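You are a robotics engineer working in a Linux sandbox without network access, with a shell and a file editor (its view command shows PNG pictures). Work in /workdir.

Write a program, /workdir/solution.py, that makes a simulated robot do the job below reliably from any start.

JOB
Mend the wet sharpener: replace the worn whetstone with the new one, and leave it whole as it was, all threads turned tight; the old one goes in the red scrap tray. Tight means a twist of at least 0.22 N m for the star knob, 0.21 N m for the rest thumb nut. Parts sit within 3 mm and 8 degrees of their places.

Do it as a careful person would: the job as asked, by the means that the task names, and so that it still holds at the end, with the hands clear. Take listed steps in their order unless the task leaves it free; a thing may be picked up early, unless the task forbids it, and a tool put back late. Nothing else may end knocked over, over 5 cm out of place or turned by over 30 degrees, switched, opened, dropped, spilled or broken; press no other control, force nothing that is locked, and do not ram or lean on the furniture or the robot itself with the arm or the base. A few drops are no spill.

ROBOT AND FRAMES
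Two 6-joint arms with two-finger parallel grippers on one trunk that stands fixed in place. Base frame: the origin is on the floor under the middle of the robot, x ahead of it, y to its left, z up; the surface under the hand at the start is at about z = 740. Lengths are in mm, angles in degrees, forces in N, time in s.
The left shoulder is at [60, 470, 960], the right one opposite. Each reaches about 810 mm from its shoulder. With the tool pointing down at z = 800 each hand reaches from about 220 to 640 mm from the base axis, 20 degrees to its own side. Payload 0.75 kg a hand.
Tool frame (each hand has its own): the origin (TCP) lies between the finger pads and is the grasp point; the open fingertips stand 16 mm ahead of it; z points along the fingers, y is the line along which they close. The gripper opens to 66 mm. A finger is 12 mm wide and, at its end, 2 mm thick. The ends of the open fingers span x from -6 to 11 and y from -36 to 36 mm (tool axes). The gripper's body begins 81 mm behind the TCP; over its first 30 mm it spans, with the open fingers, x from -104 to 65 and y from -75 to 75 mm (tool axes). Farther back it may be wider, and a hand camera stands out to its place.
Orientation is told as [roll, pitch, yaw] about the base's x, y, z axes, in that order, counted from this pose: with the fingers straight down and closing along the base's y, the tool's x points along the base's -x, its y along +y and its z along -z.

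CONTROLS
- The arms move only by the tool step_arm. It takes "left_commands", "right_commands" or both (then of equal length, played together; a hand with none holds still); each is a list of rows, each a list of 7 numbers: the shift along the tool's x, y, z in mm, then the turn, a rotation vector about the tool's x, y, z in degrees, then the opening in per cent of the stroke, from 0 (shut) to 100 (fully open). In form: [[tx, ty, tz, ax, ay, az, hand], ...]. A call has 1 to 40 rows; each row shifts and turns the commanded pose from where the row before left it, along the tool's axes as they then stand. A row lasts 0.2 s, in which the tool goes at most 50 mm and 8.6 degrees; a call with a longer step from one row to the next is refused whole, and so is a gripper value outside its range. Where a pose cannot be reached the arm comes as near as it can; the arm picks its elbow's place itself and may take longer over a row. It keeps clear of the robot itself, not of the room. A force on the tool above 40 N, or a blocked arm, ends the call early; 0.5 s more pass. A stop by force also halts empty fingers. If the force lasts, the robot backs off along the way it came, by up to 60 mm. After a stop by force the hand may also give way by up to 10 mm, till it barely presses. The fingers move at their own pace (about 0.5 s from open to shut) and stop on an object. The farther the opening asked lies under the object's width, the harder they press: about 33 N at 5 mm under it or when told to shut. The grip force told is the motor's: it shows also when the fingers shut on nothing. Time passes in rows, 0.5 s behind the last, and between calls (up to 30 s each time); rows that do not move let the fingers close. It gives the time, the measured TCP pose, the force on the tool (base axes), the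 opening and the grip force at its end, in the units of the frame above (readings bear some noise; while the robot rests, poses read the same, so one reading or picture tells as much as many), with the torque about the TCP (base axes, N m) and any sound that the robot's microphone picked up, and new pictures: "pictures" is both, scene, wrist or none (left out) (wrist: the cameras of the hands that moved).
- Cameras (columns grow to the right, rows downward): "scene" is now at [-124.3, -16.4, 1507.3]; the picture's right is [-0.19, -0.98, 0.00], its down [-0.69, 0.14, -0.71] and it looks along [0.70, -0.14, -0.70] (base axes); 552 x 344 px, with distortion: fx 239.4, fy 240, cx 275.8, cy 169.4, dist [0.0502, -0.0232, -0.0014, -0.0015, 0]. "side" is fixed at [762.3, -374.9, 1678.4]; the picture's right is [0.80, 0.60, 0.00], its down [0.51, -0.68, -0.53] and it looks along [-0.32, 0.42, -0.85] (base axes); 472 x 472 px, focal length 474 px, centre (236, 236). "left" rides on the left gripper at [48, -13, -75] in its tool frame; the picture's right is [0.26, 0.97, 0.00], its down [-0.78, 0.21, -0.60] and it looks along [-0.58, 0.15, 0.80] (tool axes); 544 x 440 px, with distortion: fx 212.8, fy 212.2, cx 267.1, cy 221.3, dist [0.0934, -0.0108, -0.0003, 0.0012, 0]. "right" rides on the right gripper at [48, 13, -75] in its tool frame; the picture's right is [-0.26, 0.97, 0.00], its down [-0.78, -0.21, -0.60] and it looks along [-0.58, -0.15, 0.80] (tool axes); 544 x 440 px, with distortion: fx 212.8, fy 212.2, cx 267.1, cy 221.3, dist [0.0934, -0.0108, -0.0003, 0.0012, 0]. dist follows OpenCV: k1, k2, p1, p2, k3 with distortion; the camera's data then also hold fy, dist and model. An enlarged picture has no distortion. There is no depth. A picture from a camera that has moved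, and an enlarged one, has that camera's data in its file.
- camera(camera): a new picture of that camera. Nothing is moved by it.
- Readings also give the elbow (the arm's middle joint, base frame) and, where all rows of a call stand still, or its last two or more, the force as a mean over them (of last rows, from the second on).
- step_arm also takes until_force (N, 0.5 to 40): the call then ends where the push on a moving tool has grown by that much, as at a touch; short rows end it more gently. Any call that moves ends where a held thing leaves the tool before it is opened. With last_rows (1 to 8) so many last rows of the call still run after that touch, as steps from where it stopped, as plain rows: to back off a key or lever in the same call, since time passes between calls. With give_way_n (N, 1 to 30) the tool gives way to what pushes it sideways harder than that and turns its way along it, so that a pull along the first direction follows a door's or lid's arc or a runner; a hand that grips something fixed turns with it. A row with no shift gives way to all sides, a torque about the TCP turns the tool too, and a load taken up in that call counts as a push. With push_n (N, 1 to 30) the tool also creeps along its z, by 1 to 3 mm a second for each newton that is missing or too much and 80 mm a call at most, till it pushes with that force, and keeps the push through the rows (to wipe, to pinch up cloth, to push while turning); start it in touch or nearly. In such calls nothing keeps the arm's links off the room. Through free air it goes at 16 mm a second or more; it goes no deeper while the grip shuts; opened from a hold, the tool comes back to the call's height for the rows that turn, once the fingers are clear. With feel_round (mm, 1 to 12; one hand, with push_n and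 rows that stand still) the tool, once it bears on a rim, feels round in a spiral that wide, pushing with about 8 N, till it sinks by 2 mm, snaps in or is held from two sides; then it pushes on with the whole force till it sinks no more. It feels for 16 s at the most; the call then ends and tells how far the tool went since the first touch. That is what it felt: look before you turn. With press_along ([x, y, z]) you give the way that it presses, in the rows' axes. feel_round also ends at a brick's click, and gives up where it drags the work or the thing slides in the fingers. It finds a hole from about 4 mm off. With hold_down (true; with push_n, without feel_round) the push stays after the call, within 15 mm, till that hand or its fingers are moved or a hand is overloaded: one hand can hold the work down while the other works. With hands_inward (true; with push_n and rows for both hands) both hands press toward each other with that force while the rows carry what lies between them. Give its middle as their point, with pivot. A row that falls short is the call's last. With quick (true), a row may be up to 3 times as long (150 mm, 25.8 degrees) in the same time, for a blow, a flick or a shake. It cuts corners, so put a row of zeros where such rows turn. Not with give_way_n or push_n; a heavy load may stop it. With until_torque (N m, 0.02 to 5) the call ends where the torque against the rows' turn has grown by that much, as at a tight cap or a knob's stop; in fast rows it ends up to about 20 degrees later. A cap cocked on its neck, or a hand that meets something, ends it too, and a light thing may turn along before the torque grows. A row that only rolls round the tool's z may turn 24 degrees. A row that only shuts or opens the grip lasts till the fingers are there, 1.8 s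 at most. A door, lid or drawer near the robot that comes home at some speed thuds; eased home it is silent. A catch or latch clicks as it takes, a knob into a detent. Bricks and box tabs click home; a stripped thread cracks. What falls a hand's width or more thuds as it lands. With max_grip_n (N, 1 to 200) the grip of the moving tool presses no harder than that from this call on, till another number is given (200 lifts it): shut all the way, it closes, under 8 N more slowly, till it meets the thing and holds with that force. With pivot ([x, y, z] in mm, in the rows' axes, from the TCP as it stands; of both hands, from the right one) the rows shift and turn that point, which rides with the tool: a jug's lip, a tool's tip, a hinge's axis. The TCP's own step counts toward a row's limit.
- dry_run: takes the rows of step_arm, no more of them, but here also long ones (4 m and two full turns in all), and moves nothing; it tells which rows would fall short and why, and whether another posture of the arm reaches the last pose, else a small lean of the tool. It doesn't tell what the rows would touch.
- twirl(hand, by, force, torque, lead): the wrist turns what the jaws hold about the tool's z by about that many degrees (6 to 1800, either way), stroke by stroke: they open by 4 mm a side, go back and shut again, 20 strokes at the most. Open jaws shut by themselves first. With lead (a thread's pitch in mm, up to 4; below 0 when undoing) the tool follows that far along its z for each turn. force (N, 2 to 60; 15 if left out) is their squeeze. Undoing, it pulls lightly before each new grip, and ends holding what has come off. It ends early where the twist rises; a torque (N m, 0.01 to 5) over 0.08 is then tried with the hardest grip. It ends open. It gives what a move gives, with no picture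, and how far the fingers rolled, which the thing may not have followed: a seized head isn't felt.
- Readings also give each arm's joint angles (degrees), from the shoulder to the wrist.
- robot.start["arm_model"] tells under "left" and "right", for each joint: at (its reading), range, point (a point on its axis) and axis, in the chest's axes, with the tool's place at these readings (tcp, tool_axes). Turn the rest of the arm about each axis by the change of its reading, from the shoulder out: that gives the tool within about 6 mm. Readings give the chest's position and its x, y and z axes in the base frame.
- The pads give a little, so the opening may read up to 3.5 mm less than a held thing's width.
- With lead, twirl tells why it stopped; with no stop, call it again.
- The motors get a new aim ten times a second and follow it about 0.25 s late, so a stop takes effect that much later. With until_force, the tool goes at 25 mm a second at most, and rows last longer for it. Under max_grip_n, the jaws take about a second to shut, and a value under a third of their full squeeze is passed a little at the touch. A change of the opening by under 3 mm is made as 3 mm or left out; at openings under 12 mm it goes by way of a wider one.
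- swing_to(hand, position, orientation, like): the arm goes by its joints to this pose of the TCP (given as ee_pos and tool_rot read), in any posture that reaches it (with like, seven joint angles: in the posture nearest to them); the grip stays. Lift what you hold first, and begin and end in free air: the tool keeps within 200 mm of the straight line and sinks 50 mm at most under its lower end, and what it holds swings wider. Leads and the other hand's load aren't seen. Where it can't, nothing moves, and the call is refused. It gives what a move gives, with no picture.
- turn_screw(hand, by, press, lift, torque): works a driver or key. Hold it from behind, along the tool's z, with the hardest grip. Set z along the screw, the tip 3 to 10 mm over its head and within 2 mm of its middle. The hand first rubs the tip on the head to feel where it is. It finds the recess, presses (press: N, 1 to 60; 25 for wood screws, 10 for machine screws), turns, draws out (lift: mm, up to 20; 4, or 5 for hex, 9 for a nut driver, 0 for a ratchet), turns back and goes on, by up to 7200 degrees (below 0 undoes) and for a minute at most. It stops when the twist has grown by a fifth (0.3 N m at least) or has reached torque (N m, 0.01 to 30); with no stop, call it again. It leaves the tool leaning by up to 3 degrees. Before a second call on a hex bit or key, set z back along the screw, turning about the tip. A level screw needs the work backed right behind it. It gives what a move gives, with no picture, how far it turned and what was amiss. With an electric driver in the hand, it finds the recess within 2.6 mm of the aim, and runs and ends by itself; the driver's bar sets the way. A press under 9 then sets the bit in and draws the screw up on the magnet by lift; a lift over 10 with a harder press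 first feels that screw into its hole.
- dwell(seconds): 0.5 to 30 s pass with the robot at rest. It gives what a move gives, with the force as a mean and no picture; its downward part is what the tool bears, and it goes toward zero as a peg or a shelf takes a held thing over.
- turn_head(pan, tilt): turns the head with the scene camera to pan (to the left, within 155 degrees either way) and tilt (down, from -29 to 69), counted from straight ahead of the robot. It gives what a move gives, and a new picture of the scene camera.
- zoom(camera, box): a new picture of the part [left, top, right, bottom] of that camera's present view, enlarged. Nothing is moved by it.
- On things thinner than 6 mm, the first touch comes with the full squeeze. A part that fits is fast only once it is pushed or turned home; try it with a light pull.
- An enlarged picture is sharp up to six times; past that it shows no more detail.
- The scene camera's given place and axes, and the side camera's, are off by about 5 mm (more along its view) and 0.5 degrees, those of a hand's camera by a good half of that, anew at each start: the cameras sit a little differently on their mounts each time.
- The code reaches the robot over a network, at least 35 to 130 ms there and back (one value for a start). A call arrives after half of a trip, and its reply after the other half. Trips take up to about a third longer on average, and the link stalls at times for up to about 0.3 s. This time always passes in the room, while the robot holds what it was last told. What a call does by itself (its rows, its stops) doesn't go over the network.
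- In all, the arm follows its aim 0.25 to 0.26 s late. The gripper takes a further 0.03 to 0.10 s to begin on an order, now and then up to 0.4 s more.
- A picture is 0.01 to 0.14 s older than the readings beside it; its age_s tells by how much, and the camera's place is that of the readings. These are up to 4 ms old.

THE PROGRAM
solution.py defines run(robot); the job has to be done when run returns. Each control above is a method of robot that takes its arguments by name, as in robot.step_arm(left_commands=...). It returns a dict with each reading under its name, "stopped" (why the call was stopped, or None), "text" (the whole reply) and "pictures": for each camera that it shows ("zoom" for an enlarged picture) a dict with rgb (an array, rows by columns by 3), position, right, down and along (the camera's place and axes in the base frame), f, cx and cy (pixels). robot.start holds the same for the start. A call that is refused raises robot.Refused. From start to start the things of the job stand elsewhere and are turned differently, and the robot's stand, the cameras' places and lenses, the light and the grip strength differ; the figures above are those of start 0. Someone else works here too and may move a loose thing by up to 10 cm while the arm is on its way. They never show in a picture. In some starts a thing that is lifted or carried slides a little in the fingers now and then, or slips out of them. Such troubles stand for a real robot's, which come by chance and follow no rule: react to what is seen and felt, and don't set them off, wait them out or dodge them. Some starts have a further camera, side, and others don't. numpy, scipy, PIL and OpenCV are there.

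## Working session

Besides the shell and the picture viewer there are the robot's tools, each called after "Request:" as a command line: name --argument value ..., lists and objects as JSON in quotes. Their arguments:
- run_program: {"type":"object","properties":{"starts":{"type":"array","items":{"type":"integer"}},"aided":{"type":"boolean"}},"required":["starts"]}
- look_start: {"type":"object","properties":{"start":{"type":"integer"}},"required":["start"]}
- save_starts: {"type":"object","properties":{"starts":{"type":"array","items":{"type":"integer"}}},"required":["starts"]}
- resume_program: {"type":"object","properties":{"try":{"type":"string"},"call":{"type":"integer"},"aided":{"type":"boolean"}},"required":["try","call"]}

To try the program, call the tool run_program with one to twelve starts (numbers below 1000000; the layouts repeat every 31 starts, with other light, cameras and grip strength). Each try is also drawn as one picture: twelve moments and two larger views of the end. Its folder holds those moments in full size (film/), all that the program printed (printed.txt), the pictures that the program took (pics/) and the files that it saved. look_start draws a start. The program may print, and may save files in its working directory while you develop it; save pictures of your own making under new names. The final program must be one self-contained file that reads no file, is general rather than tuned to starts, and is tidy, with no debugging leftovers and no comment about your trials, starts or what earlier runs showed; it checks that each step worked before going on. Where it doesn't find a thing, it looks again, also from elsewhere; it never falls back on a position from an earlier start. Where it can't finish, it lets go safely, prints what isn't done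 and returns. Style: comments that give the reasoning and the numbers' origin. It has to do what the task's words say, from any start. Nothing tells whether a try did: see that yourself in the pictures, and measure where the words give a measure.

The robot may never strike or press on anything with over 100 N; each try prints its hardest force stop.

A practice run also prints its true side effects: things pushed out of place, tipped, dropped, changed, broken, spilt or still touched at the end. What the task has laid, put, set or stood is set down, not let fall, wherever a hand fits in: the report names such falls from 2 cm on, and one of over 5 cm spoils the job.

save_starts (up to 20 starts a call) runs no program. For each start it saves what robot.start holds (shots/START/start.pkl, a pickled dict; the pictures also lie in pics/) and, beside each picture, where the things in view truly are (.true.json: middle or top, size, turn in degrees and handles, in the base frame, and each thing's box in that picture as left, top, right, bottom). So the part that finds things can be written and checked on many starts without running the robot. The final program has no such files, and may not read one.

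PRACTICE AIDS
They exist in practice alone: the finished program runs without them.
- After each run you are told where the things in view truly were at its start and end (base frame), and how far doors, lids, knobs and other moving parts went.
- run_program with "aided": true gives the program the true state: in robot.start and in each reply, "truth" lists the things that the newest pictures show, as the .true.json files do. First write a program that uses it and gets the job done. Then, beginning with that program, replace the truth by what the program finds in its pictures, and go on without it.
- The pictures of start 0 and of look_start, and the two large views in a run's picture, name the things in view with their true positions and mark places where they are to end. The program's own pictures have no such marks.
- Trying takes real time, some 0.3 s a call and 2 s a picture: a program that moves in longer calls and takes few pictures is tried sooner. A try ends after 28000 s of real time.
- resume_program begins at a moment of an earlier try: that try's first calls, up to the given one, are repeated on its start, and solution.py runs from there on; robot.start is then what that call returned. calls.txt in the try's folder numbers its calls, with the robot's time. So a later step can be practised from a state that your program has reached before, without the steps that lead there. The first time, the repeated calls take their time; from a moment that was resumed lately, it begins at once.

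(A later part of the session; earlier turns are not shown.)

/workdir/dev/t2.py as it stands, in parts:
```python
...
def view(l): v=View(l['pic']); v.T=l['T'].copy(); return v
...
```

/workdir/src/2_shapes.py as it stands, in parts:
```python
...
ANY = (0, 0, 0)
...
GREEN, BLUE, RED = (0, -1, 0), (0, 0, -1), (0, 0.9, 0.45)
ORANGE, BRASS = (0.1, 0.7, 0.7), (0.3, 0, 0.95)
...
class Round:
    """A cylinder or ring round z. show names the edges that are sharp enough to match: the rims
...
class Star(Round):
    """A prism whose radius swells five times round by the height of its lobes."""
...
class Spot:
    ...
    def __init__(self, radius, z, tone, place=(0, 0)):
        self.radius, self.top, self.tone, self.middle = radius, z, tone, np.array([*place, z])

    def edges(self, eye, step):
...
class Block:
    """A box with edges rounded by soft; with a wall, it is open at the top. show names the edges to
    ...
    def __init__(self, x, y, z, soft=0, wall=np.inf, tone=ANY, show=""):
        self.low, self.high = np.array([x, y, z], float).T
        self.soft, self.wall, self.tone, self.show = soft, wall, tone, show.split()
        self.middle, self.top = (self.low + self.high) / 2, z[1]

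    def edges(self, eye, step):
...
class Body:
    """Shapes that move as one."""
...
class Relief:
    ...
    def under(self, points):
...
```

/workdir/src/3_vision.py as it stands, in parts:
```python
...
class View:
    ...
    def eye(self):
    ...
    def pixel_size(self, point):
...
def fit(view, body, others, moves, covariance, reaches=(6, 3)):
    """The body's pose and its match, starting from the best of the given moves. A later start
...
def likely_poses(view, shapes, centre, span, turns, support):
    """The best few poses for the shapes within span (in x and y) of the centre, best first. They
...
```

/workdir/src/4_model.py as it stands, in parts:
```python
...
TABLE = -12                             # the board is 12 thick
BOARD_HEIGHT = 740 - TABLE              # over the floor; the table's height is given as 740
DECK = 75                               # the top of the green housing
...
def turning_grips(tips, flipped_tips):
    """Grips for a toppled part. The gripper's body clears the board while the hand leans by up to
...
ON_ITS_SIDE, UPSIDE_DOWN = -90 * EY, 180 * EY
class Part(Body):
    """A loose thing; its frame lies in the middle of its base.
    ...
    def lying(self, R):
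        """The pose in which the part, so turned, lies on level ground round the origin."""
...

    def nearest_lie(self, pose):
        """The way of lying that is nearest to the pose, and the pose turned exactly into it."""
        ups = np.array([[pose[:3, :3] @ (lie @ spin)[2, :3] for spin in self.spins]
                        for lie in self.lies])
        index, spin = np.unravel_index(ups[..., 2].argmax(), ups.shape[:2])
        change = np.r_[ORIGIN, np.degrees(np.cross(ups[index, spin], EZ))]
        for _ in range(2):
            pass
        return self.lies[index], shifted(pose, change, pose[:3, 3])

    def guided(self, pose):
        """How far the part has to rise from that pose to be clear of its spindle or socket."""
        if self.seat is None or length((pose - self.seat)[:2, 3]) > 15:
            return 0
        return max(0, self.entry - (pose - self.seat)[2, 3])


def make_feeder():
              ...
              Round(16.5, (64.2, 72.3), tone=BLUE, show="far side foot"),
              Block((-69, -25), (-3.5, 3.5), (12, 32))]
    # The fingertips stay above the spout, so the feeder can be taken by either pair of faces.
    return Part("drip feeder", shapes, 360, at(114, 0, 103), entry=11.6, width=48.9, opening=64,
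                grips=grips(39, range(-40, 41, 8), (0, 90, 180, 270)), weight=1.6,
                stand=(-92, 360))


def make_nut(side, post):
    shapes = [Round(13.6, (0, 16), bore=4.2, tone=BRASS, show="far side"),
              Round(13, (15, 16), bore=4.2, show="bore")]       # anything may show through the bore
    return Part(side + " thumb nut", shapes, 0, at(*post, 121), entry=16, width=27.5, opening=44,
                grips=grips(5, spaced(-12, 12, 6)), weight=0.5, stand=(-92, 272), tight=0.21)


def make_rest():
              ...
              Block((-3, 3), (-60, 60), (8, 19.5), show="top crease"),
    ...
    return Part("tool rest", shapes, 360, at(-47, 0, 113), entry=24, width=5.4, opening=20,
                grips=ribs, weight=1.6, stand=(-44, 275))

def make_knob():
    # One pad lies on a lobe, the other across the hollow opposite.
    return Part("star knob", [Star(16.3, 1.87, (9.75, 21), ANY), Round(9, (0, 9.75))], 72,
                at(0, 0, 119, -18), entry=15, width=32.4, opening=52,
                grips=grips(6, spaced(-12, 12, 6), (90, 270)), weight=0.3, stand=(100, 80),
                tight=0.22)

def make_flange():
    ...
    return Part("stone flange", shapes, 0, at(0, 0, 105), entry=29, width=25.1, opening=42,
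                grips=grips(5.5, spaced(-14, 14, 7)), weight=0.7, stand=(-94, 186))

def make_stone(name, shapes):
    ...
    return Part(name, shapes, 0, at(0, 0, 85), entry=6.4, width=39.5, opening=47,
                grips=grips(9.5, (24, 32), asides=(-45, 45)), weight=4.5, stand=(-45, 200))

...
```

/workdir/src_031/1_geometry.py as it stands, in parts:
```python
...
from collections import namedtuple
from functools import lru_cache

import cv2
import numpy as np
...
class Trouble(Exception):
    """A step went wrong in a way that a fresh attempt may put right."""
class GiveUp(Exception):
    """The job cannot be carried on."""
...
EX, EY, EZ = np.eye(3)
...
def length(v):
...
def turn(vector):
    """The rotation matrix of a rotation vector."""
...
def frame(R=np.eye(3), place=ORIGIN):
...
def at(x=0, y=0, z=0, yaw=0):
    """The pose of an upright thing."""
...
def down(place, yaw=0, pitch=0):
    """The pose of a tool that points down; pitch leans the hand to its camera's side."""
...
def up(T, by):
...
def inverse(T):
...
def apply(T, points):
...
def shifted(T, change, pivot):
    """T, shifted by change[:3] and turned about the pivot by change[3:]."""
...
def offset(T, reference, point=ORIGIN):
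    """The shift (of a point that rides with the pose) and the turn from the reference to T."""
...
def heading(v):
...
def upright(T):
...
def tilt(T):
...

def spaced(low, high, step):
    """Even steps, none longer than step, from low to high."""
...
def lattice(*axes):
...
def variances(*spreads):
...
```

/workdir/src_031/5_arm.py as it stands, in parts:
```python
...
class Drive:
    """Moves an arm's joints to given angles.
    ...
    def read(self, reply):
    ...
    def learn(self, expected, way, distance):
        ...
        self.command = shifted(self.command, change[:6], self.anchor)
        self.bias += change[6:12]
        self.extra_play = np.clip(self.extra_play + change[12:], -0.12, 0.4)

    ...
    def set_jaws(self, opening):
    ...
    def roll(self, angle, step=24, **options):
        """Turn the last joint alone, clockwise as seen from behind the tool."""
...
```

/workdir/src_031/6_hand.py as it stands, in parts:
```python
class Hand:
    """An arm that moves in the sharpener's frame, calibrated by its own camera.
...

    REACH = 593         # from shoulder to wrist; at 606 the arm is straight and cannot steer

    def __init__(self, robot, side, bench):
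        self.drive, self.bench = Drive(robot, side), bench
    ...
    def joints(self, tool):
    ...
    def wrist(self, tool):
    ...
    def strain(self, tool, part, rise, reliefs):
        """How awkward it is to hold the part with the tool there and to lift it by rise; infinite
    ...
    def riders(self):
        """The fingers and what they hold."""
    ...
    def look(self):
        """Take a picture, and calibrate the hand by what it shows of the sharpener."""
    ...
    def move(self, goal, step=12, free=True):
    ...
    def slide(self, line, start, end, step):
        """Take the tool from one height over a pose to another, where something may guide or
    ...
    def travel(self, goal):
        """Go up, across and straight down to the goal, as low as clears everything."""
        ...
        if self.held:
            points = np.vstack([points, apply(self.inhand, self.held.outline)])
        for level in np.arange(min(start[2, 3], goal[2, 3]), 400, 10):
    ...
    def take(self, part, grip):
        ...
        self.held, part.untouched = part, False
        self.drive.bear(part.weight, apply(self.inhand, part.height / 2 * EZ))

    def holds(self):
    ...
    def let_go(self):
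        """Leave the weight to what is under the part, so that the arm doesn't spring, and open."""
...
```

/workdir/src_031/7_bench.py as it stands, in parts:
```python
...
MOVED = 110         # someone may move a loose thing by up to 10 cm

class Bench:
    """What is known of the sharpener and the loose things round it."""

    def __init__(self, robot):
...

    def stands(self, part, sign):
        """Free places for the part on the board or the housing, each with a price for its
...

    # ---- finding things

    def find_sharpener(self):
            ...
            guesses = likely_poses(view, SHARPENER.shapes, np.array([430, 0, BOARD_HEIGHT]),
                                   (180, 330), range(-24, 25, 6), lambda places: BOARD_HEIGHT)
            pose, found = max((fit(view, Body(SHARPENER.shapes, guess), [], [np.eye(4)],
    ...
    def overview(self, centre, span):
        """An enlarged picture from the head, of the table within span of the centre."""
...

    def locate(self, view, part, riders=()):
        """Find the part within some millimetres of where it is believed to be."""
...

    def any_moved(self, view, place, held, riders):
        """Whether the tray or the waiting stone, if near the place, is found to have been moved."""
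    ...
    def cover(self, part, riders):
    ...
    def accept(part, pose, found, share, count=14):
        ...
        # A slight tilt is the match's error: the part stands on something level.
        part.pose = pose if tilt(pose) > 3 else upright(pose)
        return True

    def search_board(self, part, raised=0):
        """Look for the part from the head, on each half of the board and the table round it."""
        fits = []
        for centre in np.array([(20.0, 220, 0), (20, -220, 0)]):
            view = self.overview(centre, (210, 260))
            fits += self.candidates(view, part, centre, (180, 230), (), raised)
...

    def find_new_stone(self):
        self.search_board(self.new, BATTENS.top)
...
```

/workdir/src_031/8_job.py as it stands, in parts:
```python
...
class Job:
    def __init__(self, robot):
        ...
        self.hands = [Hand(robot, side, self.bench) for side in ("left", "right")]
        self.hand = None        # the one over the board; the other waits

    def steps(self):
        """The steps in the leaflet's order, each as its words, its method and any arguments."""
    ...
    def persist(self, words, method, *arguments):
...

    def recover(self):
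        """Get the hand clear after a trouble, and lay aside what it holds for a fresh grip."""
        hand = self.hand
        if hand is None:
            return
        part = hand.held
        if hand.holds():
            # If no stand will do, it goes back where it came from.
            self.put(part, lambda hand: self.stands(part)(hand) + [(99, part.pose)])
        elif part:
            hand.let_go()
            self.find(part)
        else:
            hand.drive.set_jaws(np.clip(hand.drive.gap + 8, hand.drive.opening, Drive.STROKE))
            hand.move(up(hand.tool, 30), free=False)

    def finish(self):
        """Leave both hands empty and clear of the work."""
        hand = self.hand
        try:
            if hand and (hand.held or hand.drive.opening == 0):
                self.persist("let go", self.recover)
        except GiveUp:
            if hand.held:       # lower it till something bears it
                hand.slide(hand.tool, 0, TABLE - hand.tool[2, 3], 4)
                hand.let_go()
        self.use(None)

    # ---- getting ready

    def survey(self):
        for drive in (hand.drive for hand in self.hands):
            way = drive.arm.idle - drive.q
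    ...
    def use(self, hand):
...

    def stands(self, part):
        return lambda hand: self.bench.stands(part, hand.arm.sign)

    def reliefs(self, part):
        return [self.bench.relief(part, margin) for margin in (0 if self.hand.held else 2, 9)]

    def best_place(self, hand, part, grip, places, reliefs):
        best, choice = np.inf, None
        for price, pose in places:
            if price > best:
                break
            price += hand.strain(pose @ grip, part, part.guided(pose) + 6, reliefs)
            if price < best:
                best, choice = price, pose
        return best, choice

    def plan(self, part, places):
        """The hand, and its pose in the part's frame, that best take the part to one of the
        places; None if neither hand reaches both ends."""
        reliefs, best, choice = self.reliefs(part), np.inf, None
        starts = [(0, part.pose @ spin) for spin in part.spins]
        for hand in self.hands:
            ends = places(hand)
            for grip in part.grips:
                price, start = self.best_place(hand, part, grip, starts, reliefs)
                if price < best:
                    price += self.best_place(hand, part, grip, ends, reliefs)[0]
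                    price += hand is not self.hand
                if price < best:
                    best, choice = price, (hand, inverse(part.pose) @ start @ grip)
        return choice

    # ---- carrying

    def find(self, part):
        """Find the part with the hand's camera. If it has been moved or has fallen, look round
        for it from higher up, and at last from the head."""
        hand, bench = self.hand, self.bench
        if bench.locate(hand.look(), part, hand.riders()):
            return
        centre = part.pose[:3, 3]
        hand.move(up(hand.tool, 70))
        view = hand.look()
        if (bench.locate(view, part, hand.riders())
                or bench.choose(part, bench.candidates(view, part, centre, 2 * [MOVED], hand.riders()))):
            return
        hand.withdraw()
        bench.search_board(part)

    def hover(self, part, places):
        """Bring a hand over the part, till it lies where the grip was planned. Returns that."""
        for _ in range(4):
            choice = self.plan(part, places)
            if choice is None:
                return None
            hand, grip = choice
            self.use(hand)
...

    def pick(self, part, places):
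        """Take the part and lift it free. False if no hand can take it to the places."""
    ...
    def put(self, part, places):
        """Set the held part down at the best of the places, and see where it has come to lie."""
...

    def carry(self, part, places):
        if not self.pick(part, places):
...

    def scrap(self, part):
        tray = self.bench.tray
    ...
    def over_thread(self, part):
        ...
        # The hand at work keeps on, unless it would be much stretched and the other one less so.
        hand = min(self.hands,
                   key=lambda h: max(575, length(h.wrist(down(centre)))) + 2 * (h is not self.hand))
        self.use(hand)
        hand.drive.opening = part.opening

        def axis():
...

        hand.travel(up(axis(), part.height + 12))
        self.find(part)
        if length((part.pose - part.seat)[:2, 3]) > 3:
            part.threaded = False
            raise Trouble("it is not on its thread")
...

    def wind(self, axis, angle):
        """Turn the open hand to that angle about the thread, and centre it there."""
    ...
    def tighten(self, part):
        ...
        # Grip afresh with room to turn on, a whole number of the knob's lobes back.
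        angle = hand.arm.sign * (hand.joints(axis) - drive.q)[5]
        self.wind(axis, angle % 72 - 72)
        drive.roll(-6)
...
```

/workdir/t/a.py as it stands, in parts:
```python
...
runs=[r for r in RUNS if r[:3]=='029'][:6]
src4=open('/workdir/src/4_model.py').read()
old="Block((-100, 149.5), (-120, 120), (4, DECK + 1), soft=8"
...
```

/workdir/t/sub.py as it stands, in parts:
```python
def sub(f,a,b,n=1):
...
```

```bash
cd /workdir && python3 - <<'E'
exec(open('t/sub.py').read())
sub(2,'''        self.radius, self.top, self.tone, self.middle = radius, z, tone, np.array([*place, z])
''','''        self.radius, self.tone, self.middle = radius, tone, np.array([*place, z])
        self.bottom = self.top = z
''')
sub(2,'''        self.middle, self.top = (self.low + self.high) / 2, z[1]
''','''        self.middle, (self.bottom, self.top) = (self.low + self.high) / 2, z
''')
s=open('src/4_model.py').read()
a=s.index('    def nearest_lie'); b=s.index('    def guided')
s=s[:a]+'''    def lie_at(self, pose):
        """The way of lying, and the spin about the part's axis, that come nearest to the pose."""
        return max(product(self.lies, self.spins), key=lambda pair: pose[2, :3] @ np.dot(*pair)[2, :3])

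    def levelled(self, pose):
        """The pose, turned exactly into the nearest way of lying."""
        lie = np.dot(*self.lie_at(pose))
        return upright(pose @ inverse(lie)) @ lie

    def next_lie(self, lie):
        """A quarter turn nearer to upright."""
        return self.lying(turn(ON_ITS_SIDE)) if lie[2, 2] < -0.5 else np.eye(4)

    def lowest(self, pose):
        return pose[2, 3] + (self.points @ pose[2, :3]).min()

'''+s[b:]
open('src/4_model.py','w').write(s)
sub(1,'''from functools import lru_cache
''','''from functools import lru_cache
from itertools import islice, product
''')
sub(1,'''def spaced(''','''def toppled(T):
    return T[2, 2] < 0.75       # by more than about 40 degrees


def spaced(''')
sub(4,'''        return max(0, self.entry - (pose - self.seat)[2, 3])''','''        return max(0, self.entry + self.seat[2, 3] - self.lowest(pose))''')
sub(4,'''              Block((-69, -25), (-3.5, 3.5), (12, 32))]''','''              Block((-62, -22), (-2.8, 2.8), (22, 27.6), soft=2.7, tone=BLUE, show="top foot"),
              Block((-69, -60), (-3, 3), (12, 26))]''')
sub(4,'''    return Part("drip feeder", shapes, 360, at(114, 0, 103), entry=11.6, width=48.9, opening=64,
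                grips=grips(39, range(-40, 41, 8), (0, 90, 180, 270)), weight=1.6,
                stand=(-92, 360))''','''    faces = (0, 90, 180, 270)
    return Part("drip feeder", shapes, 360, at(114, 0, 103), entry=11.6, width=48.9, opening=64,
                grips=grips(39, range(-40, 41, 8), faces), weight=1.6, stand=(-92, 360),
                falls=[90 * axis for axis in (EX, -EX, EY)],
                turning=grips(39, (-90, -50, -40, 40, 50, 90), faces))''')
sub(4,'''    shapes = [Round(13.6, (0, 16), bore=4.2, tone=BRASS, show="far side"),
              Round(13, (15, 16), bore=4.2, show="bore")]       # anything may show through the bore
    return Part(side + " thumb nut", shapes, 0, at(*post, 121), entry=16, width=27.5, opening=44,
                grips=grips(5, spaced(-12, 12, 6)), weight=0.5, stand=(-92, 272), tight=0.21)''',
'''    shapes = [Round(13.6, (5.3, 16), tone=BRASS, show="far side foot"),
              Round(13, (15, 16), bore=4.2, show="bore"),       # anything may show through the bore
              Round(7, (0, 5.3), bore=4.8, show="base floor side")]
    return Part(side + " thumb nut", shapes, 0, at(*post, 121), entry=16, width=27.5, opening=44,
                grips=grips(5, spaced(-12, 12, 6)), weight=0.5, stand=(-92, 272), tight=0.21,
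                falls=[ON_ITS_SIDE, UPSIDE_DOWN], turning=turning_grips(5.5, 0.5))''')
sub(4,'''                grips=ribs, weight=1.6, stand=(-44, 275))''','''                grips=ribs, weight=1.6, stand=(-44, 275), falls=[10 * EX, -10 * EX, 22 * EX, -22 * EX])''')
sub(4,'''    # One pad lies on a lobe, the other across the hollow opposite.
    return Part("star knob", [Star(16.3, 1.87, (9.75, 21), ANY), Round(9, (0, 9.75))], 72,
                at(0, 0, 119, -18), entry=15, width=32.4, opening=52,
                grips=grips(6, spaced(-12, 12, 6), (90, 270)), weight=0.3, stand=(100, 80),
                tight=0.22)''','''    shapes = [Star(16.3, 1.87, (9.75, 21), ANY), Round(9, (0, 9.75), show="base side")]
    # One pad lies on a lobe, the other across the hollow opposite. Toppled, it may also lie on
    # its hub and two lobes.
    return Part("star knob", shapes, 72, at(0, 0, 119, -18), entry=15, width=32.4, opening=52,
                grips=grips(6, spaced(-12, 12, 6), (90, 270)), weight=0.3, stand=(100, 80),
                tight=0.22, falls=[ON_ITS_SIDE, UPSIDE_DOWN, -58 * EY], turning=turning_grips(6.5, 5.5))''')
sub(4,'''                grips=grips(5.5, spaced(-14, 14, 7)), weight=0.7, stand=(-94, 186))''','''                grips=grips(5.5, spaced(-14, 14, 7)), weight=0.7, stand=(-94, 186), falls=[18 * EY])''')
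sub(4,'''weight=4.5, stand=(-45, 200))''','''weight=4.5, stand=(-45, 200),
                falls=[12 * EY, 26 * EY])''')
# ---- drive
sub(5,'''        self.bias += change[6:12]
''','''        # Larger misses than these come from touching something, not from the joints.
        self.bias = np.clip(self.bias + change[6:12], -1.5, 1.5)
''')
# ---- hand
sub(6,'''    REACH = 593         # from shoulder to wrist; at 606 the arm is straight and cannot steer
''','''    REACH = 593         # from shoulder to wrist; at 606 the arm is straight and cannot steer
    EASY = 575          # farther out, each row's jitter lets the hand bob by several mm
''')
sub(6,'self.held.outline','self.held.points')
sub(6,'apply(self.inhand, part.height / 2 * EZ)','apply(self.inhand, part.middle)')
# ---- bench
s=open('src/7_bench.py').read()
a=s.index('    def stands('); b=s.index('    # ---- finding things')
s=s[:a]+'''    def free_poses(self, part, spots, turns, margin=4, reserved=()):
        """Spot by spot, the poses in which the part would lie clear of all else, on the board or
        the housing."""
        ground, margins = self.relief(part, 0), self.relief(part, margin, reserved)
        for (x, y, _), level in zip(spots, ground.under(spots)):
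            for pose in (at(x, y, level) @ turned for turned in turns if level in (0, DECK)):
                points = apply(pose, part.points)
                if margins.under(points).max() <= level and (ground.under(points) == level).mean() > 0.8:
                    yield pose

    def stands(self, part, sign):
        """Free places for the part, each with a price for its distance from the part's usual
        stand on that side."""
        usual = np.array([*part.stand, 0]) * (1, sign, 1)
        ways = lattice(spaced(-240, 240, 4), spaced(-200, 200, 8), [0])
        turns = [at(yaw=yaw) for yaw in range(0, 360 if part.period == 360 else 1, 90)]
        # The stands of the larger parts that are still to come off are kept free.
        reserved = [Body(other.shapes, at(other.stand[0], sign * other.stand[1]))
                    for other in (self.rest, self.flange) if other.untouched and other is not part]
        poses = self.free_poses(part, usual + ways[np.argsort(length(ways))], turns, 4, reserved)
        return [(length(pose[:2, 3] - usual[:2]) / 3, pose @ spin)
                for pose in islice(poses, 250) for spin in part.spins]

    def stands_free(self, part):
        """Whether the part stands upright where it is in nothing's way."""
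        spot, yaw = part.pose[:3, 3], heading(part.pose[:, 0])
        return any(length(offset(pose, part.pose)) < 5
                   for pose in self.free_poses(part, spot[None], [at(yaw=yaw)], 0))

'''+s[b:]
a=s.index('    def locate('); b=s.index('    def any_moved(')
s=s[:a]+'''    def fit_near(self, view, part, believed, riders):
        """The part's pose and its match, within some millimetres of the believed pose."""
        yaws = ((-8, 0, 8) if toppled(believed) else spaced(-36, 36, 9) if part.period == 72
                else (-4, 0, 4) if part.period else (0,))

        def trial(pose, spread, lean):
            shifts = (spaced(-2 * s, 2 * s, 1.5) if s > 1 else [0] for s in spread)
            moves = [shifted(np.eye(4), np.array([*shift, 0, 0, yaw]), pose[:3, 3])
                     for *shift, yaw in lattice(*shifts, yaws)]
            return fit(view, Body(part.shapes, pose), self.cover(part, riders), moves,
                       variances(spread, lean, lean, max(yaws) + 0.1))

        # One picture tells a small thing's distance badly. So it is taken to be centred on its
        # spindle or stud, or to lie on what is under it, unless that fits clearly worse.
        pose = part.levelled(believed)
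        if part.guided(pose):
            pose[:2, 3], spread = part.seat[:2, 3], (0.5, 0.5, 3)
        else:
            ground = np.median(self.relief(part, 0).under(apply(pose, part.points)))
            pose, spread = up(pose, ground - part.lowest(pose)), (3, 3, 0.8)
        pose, found = trial(pose, spread, 1)
        if found.share < 0.75:
            other, loose = trial(believed, (3, 3, 2), 3)
            if loose.share > found.share + 0.2:
                return other, loose
        return pose, found

    def locate(self, view, part, riders=()):
        return self.accept(part, *self.fit_near(view, part, part.pose, riders), 0.5)

    def candidates(self, view, part, centre, span, riders=(), raised=0):
        """Fits of the part within span of the centre, best first. Once it has been handled, it
        may lie in any way on whatever is there, or be on its seat."""
        relief, others = self.relief(part, 0), self.cover(part, riders)
        feet = part.points[::len(part.points) // 100 + 1]

        def support(turned, places):
            points = apply(turned, feet)
            ground = relief.under((places[:, None] + points).reshape(-1, 3))
            return (ground.reshape(len(places), -1) - points[:, 2]).max(1) + raised

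        step = np.clip(np.degrees(4 * view.pixel_size(centre) / part.radius), 4, 15)
        fits = []
        for lie in part.lies[:1] if part.pose is None else part.lies:
            period = part.period if tilt(lie) < 1 else 360
            turns = [at(yaw=yaw) @ lie for yaw in np.arange(0, period or 1, step if part.period else 15)]
            covariance = variances(6, 6, 3, 4, 4, 5 if period else 0.1)
            fits += [fit(view, Body(part.shapes, guess), others, [np.eye(4)], covariance, (9, 5, 3))
                     for guess in likely_poses(view, part.shapes, centre, span, turns, support)]
        if part.pose is not None and part.seat is not None and (abs(part.seat[:2, 3] - centre[:2]) < span).all():
            fits.append(self.fit_near(view, part, up(part.seat, 3), riders))
        for twin in (nut for nut in self.nuts if part in self.nuts and nut is not part):
            fits = [one for one in fits if length((one[0] - twin.pose)[:2, 3]) > twin.radius]
        return sorted(fits, key=merit, reverse=True)

    def board_candidates(self, part, raised=0):
        """As candidates, from the head: on each half of the board and the table round it."""
        fits = [one for centre in np.array([(20.0, 220, 0), (20, -220, 0)]) for one in
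                self.candidates(self.overview(centre, (210, 260)), part, centre, (180, 230), (), raised)]
        return sorted(fits, key=merit, reverse=True)

    def choose(self, part, fits, share=0.55, count=14):
        return bool(fits) and self.accept(part, *fits[0], share, count)

'''+s[b:]
a=s.index('    def search_board('); b=s.index('    def find_new_stone(')
s=s[:a]+'''    def search_board(self, part, raised=0):
        if not self.choose(part, self.board_candidates(part, raised)):
            raise Trouble(f"the {part.name} is not to be seen")

'''+s[b:]
open('src/7_bench.py','w').write(s)
sub(7,'''        part.pose = pose if tilt(pose) > 3 else upright(pose)
''','''        level = part.levelled(pose)
        part.pose = pose if length(offset(pose, level)[3:]) > 3 else level
''')
sub(7,'''

class Bench:''','''

def merit(fitted):
    """The points of a fit that found an edge, less a part of those that did not."""
    _, found = fitted
    return found.count * found.share


class Bench:''')
sub(7,'''(180, 330), range(-24, 25, 6), lambda places: BOARD_HEIGHT)''','''(180, 330), [at(yaw=yaw) for yaw in range(-24, 25, 6)],
                                   lambda turned, places: BOARD_HEIGHT)''')
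# ---- job
s=open('src/8_job.py').read()
a=s.index('    def recover('); b=s.index('    # ---- getting ready')
s=s[:a]+'''    def recover(self):
        """After a trouble, lay aside what the hand holds for a fresh grip; else get it clear, and
        see afresh where and how the part lies."""
        hand, part = self.hand, self.part
        if hand and hand.holds():
            # If no stand will do, it goes back where it came from.
            self.put(part, lambda hand: self.stands(part)(hand) + [(99, part.pose)])
            return
        if hand and hand.held:
            hand.let_go()
        elif hand:
            hand.drive.set_jaws(np.clip(hand.drive.gap + 8, hand.drive.opening, Drive.STROKE))
        if hand:
            hand.move(up(hand.tool, 30), free=False)
        if part:
            self.search(part)

    def finish(self):
        """Leave both hands empty and clear of the work."""
        hand = self.hand
        if hand and not hand.holds():
            self.part = None
        try:
            if hand and (hand.held or hand.drive.opening == 0):
                self.persist("let go", self.recover)
        except GiveUp:
            if hand.held:       # lower it till something bears it
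                hand.slide(hand.tool, 0, TABLE - hand.tool[2, 3], 4)
                hand.let_go()
        self.use(None)

'''+s[b:]
a=s.index('    def stands('); b=s.index('    def best_place(')
s=s[:a]+'''    def stands(self, part):
        """Places to lay the part aside, the same way up as it is."""
        if toppled(part.pose):
            return self.clearings(part, part.lie_at(part.pose)[0])
        return lambda hand: self.bench.stands(part, hand.arm.sign)

    def clearings(self, part, lie):
        """Places for the part to lie like that, from which the hand could turn it farther up.
        A leaning hand needs much room, so they are sought all over the board."""
        onward = [grip for grip in (part.turning if toppled(lie) else part.grips)
                  if max((T @ grip)[2, 2] for T in (lie, part.next_lie(lie))) < -0.6]
        spots = lattice(spaced(-90, 150, 24), spaced(-360, 360, 24), [0])
        turns = [at(yaw=yaw) @ lie for yaw in range(0, 360, 30)]
        poses, reliefs = list(self.bench.free_poses(part, spots, turns, 8)), self.reliefs(part)

        @lru_cache
        def places(hand):
            priced = [(min(hand.strain(pose @ grip, part, 6, reliefs) for grip in onward), pose)
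                      for pose in poses]
            return sorted((place for place in priced if place[0] < np.inf), key=lambda place: place[0])
        return places

    def reliefs(self, part):
        held = self.hand and self.hand.held
        return [self.bench.relief(part, margin) for margin in (0 if held else 2, 9)]

'''+s[b:]
a=s.index('    def plan('); b=s.index('    def pick(')
s=s[:a]+'''    def plan(self, part, places):
        """The hand and the grip that best take the part to one of the places; None if neither
        hand reaches both ends. The part's pose is spun to the like-looking one that is meant."""
        reliefs, best, choice = self.reliefs(part), np.inf, None
        starts = [(0, part.pose @ spin) for spin in part.spins]
        for hand, grip in product(self.hands, part.turning if toppled(part.pose) else part.grips):
            price, start = self.best_place(hand, part, grip, starts, reliefs)
            if price < best:
                price += self.best_place(hand, part, grip, places(hand), reliefs)[0]
                price += hand is not self.hand
            if price < best:
                best, choice, part.pose = price, (hand, grip), start
        return choice

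    # ---- finding a part

    def regard(self, part, distance, span):
        """Point a hand at the part's place from that far, and tell what may be the part."""
        centre = apply(part.pose, part.middle)
        centre[2] = self.bench.relief(part, 6).under(centre[None])[0] + part.middle[2]
        reliefs = self.reliefs(None)
        tools = [down(centre, yaw, pitch) @ frame(place=-distance * EZ)
                 for yaw in range(0, 360, 30) for pitch in range(-40, 41, 10)]
        hand, tool = min(product(self.hands, tools), key=lambda pair: (
            pair[0].strain(pair[1], part, 0, reliefs) + 3 * (pair[0] is not self.hand)))
        self.use(hand)
        hand.drive.opening = Drive.STROKE
        hand.travel(tool)
        return self.bench.candidates(hand.look(), part, centre, 2 * [span], hand.riders())

    def search(self, part):
        """Find a part that has fallen or been moved: roughly from high over its last place, or
        else from the head; then from close by, which shows how it lies."""
        last = part.pose
        for from_head in (False, True):
            if from_head:
                self.use(None)
            fits = self.bench.board_candidates(part) if from_head else self.regard(part, 170, MOVED)
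            fits = [pose for pose, found in fits if found.share > 0.5]
            for _ in range(3):
                if not fits:
                    break
                part.pose = fits[0]
                fits = [pose for pose in fits if length((pose - part.pose)[:2, 3]) > 20]
                if self.bench.choose(part, self.regard(part, min(170, 30 + 2 * part.radius), 20)):
                    return
            part.pose = last
        raise Trouble(f"the {part.name} is not to be seen")

    def find(self, part):
        """Tells whether the part showed where the hand is, without a search."""
        if self.bench.locate(self.hand.look(), part, self.hand.riders()):
            return True
        self.search(part)
        return False

    # ---- carrying

    def hover(self, part, places):
        """Bring a hand over the part, till it lies where the grip was planned. Returns that."""
        self.part = part
        for _ in range(4):
            choice = self.plan(part, places)
            if choice is None:
                return None
            hand, grip = choice
            self.use(hand)
            hand.drive.opening = part.opening
            hand.travel(up(part.pose @ grip, part.height + 12))
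            if self.find(part):
                miss = hand.miss(up(part.pose @ grip, part.height + 12))
                if (length(miss.reshape(2, 3)) < 9).all():
                    return grip
        raise Trouble("it does not lie where it was seen")

'''+s[b:]
a=s.index('    def carry('); b=s.index('    def scrap(')
s=s[:a]+'''    def bring(self, part, places):
        """Tells whether a hand could take the part to one of the places, and has done so."""
        if not self.pick(part, places):
            return False
        self.put(part, places)
        return True

    def carry(self, part, places):
        """Bring the part to the places, if need be by way of others: a toppled one is turned up
        a quarter turn at a time, and from a stand the other hand may reach farther."""
        for _ in range(6):
            if toppled(part.pose):
                lie = part.next_lie(part.lie_at(part.pose)[0])
                if self.bring(part, self.clearings(part, lie)):
                    continue
            elif self.bring(part, places):
                if not toppled(part.pose):
                    return
                continue
            if not self.bring(part, self.stands(part)):
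                break
        raise GiveUp(f"neither hand can bring the {part.name} to its place")

    def lay_aside(self, part):
        if not self.bench.stands_free(part):
            self.carry(part, lambda hand: self.bench.stands(part, hand.arm.sign))

'''+s[b:]
open('src/8_job.py','w').write(s)
sub(8,'''        self.hand = None        # the one over the board; the other waits
''','''        self.hand = None        # the one over the board; the other waits
        self.part = None        # the one that it works on
''')
sub(8,'''        for hand, grip in product(self.hands, part.turning if toppled(part.pose) else part.grips):''','''        places = lru_cache(places)
        for hand, grip in product(self.hands, part.turning if toppled(part.pose) else part.grips):''')
sub(8,'''        hand = min(self.hands,
                   key=lambda h: max(575, length(h.wrist(down(centre)))) + 2 * (h is not self.hand))
        self.use(hand)
        hand.drive.opening = part.opening
''','''        hand = min(self.hands, key=lambda hand: (
            max(Hand.EASY, length(hand.wrist(down(centre)))) + 2 * (hand is not self.hand)))
        self.part = part
''')
sub(8,'''        hand.travel(up(axis(), part.height + 12))
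        self.find(part)
        if length((part.pose - part.seat)[:2, 3]) > 3:
''','''        def go_over():
            self.use(hand)
            hand.drive.opening = part.opening
            hand.travel(up(axis(), part.height + 12))

        go_over()
        if not self.find(part):
            go_over()
        if length((part.pose - part.seat)[:2, 3]) > 3 or toppled(part.pose):
''')
sub(8,'''        hand = self.hand
        hand.drive.roll(hand.arm.sign * (hand.drive.q - hand.joints(axis))[5] + angle)
''','''        hand = self.hand
        if length(hand.wrist(axis)) > Hand.EASY:        # or a finger may dip beside the tool rest
            hand.move(up(axis @ at(yaw=self.angle(axis)), 6), free=False)
        if hand.drive.roll(angle - self.angle(axis), until_torque=0.25):
            raise Trouble("a finger caught on something")
''')
sub(8,'''    def wind(self, axis, angle):''','''    def angle(self, axis):
        """How far the hand is turned about the thread."""
        hand = self.hand
        return hand.arm.sign * (hand.joints(axis) - hand.drive.q)[5]

    def wind(self, axis, angle):''')
sub(8,'''        angle = hand.arm.sign * (hand.joints(axis) - drive.q)[5]
        self.wind(axis, angle % 72 - 72)''','''        self.wind(axis, self.angle(axis) % 72 - 72)''')
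E
./build.sh && python3 -c "import solution" && sed -n '/def pick/,/def bring/p' src/8_job.py | head -5; cat t/plan.py; cat t/sweep.py; cat t/loc.py
```

```text
    def pick(self, part, places):
        """Take the part and lift it free. False if no hand can take it to the places."""
        if part.threaded:
            self.undo(part)
        grip = self.hover(part, places)
exec(open('/workdir/t/common.py').read())
rng=np.random.default_rng(0)
for n in map(int,sys.argv[1:]):
    s,o=start(n); job=Job(Fake(s)); job.hand=job.hands[1]; b=job.bench; b.robot_base=frame(place=-o); b.new.pose=at(85,275,12); b.tray.pose=at(70,-275); b.fixtures.append(Body([BATTENS],at(85,275))); out=[]; t0=time.time()
    def carry(part,places):
        c=job.plan(part,places)
        if c is None: out.append(f'{part.name}: NONE'); return False
        h,g=c; job.hand=h; g=g@at(*rng.normal(0,.7,3)); h.held=part; h.inhand=inverse(g); pr,place=job.best_place(h,part,g,places(h),job.reliefs(part)); h.held=None
        if place is None: out.append(f'{part.name}: NOPLACE'); return False
        out.append(f"{part.name} {h.drive.side[0]} p{tilt(g)*np.sign(g[2,0]):.0f} y{heading(-(part.pose@g)[:,0]):.0f}>{heading(-(place@g)[:,0]):.0f} s{length(h.wrist(part.pose@g)):.0f}>{length(h.wrist(place@g)):.0f} {place[:3,3].astype(int)} ${pr:.1f}")
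        part.pose=at(*rng.normal(0,1,2))@place; part.untouched=False; return True
    way=[b.feeder,*b.nuts,b.rest,b.knob,b.flange]
    for p in way:
        if p.tight: p.pose=up(p.seat,LOOSE)
        carry(p,job.stands(p))
    pl=lambda h:[(0,up(b.tray.pose,4)@s) for s in b.worn.spins]
    if not carry(b.worn,pl): carry(b.worn,job.stands(b.worn)); carry(b.worn,pl)
    for p in [b.new,*way[::-1]]:
        pl=lambda h:[(0,up(p.seat,LOOSE if p.tight else 0)@s) for s in p.spins]
        if not carry(p,pl): carry(p,job.stands(p)); carry(p,pl)
        p.pose=p.seat
    print(n,o,round(time.time()-t0)); print('   '+'\n   '.join(out))
# the whole chain of plans for each layout, with the sharpener seen up to 10 mm off
exec(open('/workdir/t/common.py').read())
rng=np.random.default_rng(0); s0,_=start(0)
def chain(o):
    job=Job(Fake(s0)); job.hand=job.hands[1]; b=job.bench; b.robot_base=frame(place=-o); b.new.pose=at(85,275,12); b.tray.pose=at(70,-275); b.fixtures.append(Body([BATTENS],at(85,275))); out=[]
    def carry(part,places):
        c=job.plan(part,places)
        if c is None: out.append(f'({part.name}: relay)'); return False
        h,g=c; job.hand=h; g=g@at(*rng.normal(0,.7,3)); h.held=part; h.inhand=inverse(g); pr,place=job.best_place(h,part,g,places(h),job.reliefs(part)); h.held=None
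        if place is None: out.append(f'{part.name}: NOPLACE'); return False
        s=max(length(h.wrist(up(part.pose@g,part.guided(part.pose)+6))),length(h.wrist(up(place@g,part.guided(place)+6))))
        if s>594 or pr>8: out.append(f"{part.name} {h.drive.side[0]} s{s:.0f} ${pr:.0f}")
        part.pose=at(*rng.normal(0,1,2))@place; part.untouched=False; return True
    def both(p,pl):
        if not carry(p,pl) and not (carry(p,job.stands(p)) and carry(p,pl)): out.append('FAIL '+p.name)
    for p in b.in_the_way:
        if p.tight: p.pose=up(p.seat,LOOSE)
        both(p,job.stands(p))
    both(b.worn,lambda h:[(0,up(b.tray.pose,4)@s) for s in b.worn.spins])
    for p in [b.new,*b.in_the_way[::-1]]:
        both(p,lambda h:[(0,up(p.seat,LOOSE if p.tight else 0)@s) for s in p.spins]); p.pose=p.seat
    return out
for xy in eval(sys.argv[1]):
    for d in eval(sys.argv[2]):
        print(xy,d,chain(np.array([*xy,752.])+d),flush=True)
# offline locate / see_held against truth on logged looks.  loc.py [name filter] runs...
exec(open('/workdir/t/inhand.py').read().split("if __name__")[0])
from collections import defaultdict
def cases(runs,filt):
    for run in runs:
        for e in load(run):
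            if e['kind']!='look' or not e['truth']: continue
            for name in dict.fromkeys(s[0] for s in e.get('seen',[])):
                if filt in name: yield run,e,name
def evaluate(runs,filt,verbose=True,cache={}):
    key=(tuple(runs),filt)
    if key not in cache: cache[key]=list(cases(runs,filt))
    R=defaultdict(list); rng=np.random.default_rng(1)
    for run,e,name in cache[key]:
        b,v,Q,riders=scene_of(e); p=Q[name]
        if e['held']: continue
        c,t=truth(e,p,p.pose)
        if c is None or t['tilt']>3: continue
        d=c-apply(p.pose,centre(p))
        if length(d)>12: continue
        p.pose=upright(at(*(d+rng.normal(0,1,3)))@p.pose)
        if p.period==72: p.pose=at(*p.pose[:3,3],t['yaw']+90-90+rng.normal(0,5))
        kind=name.replace('left ','').replace('right ','')+(' seat' if p.guided(p.pose) else ' stand')
        got=[]; old=Bench.accept
        def acc(part,pose,found,*a): got.append(found); return old(part,pose,found,*a)
        b.accept=acc; ok=b.locate(v,p,riders); err=apply(p.pose,centre(p))-c
        R[kind].append((*(err@e['tool'][:3,:3]),ok,got[-1].share,tilt(p.pose)))
        if verbose and (not ok or length(err)>2.3): print('   ',run,e['call'],name,ok,[(round(g.share,2),int(g.count)) for g in got],err.round(1))
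    for k,r in sorted(R.items()):
        r=np.array(r,float); g=r[r[:,3]>0]
        print(f"{k:20s} n {len(r):3d} fail {len(r)-len(g)} mean {g[:,:3].mean(0)} sd {g[:,:3].std(0)} max {np.abs(g[:,:3]).max(0).round(1)} share min {r[:,4].min():.2f} med {np.median(r[:,4]):.2f} tilt {g[:,5].max():.1f}")
RUNS=[os.path.basename(r) for r in sorted(glob.glob('/workdir/runs/02[789]_*')+glob.glob('/workdir/runs/0[3-9]?_*'))]
if __name__=='__main__': evaluate(sys.argv[2:] or RUNS,sys.argv[1])
```

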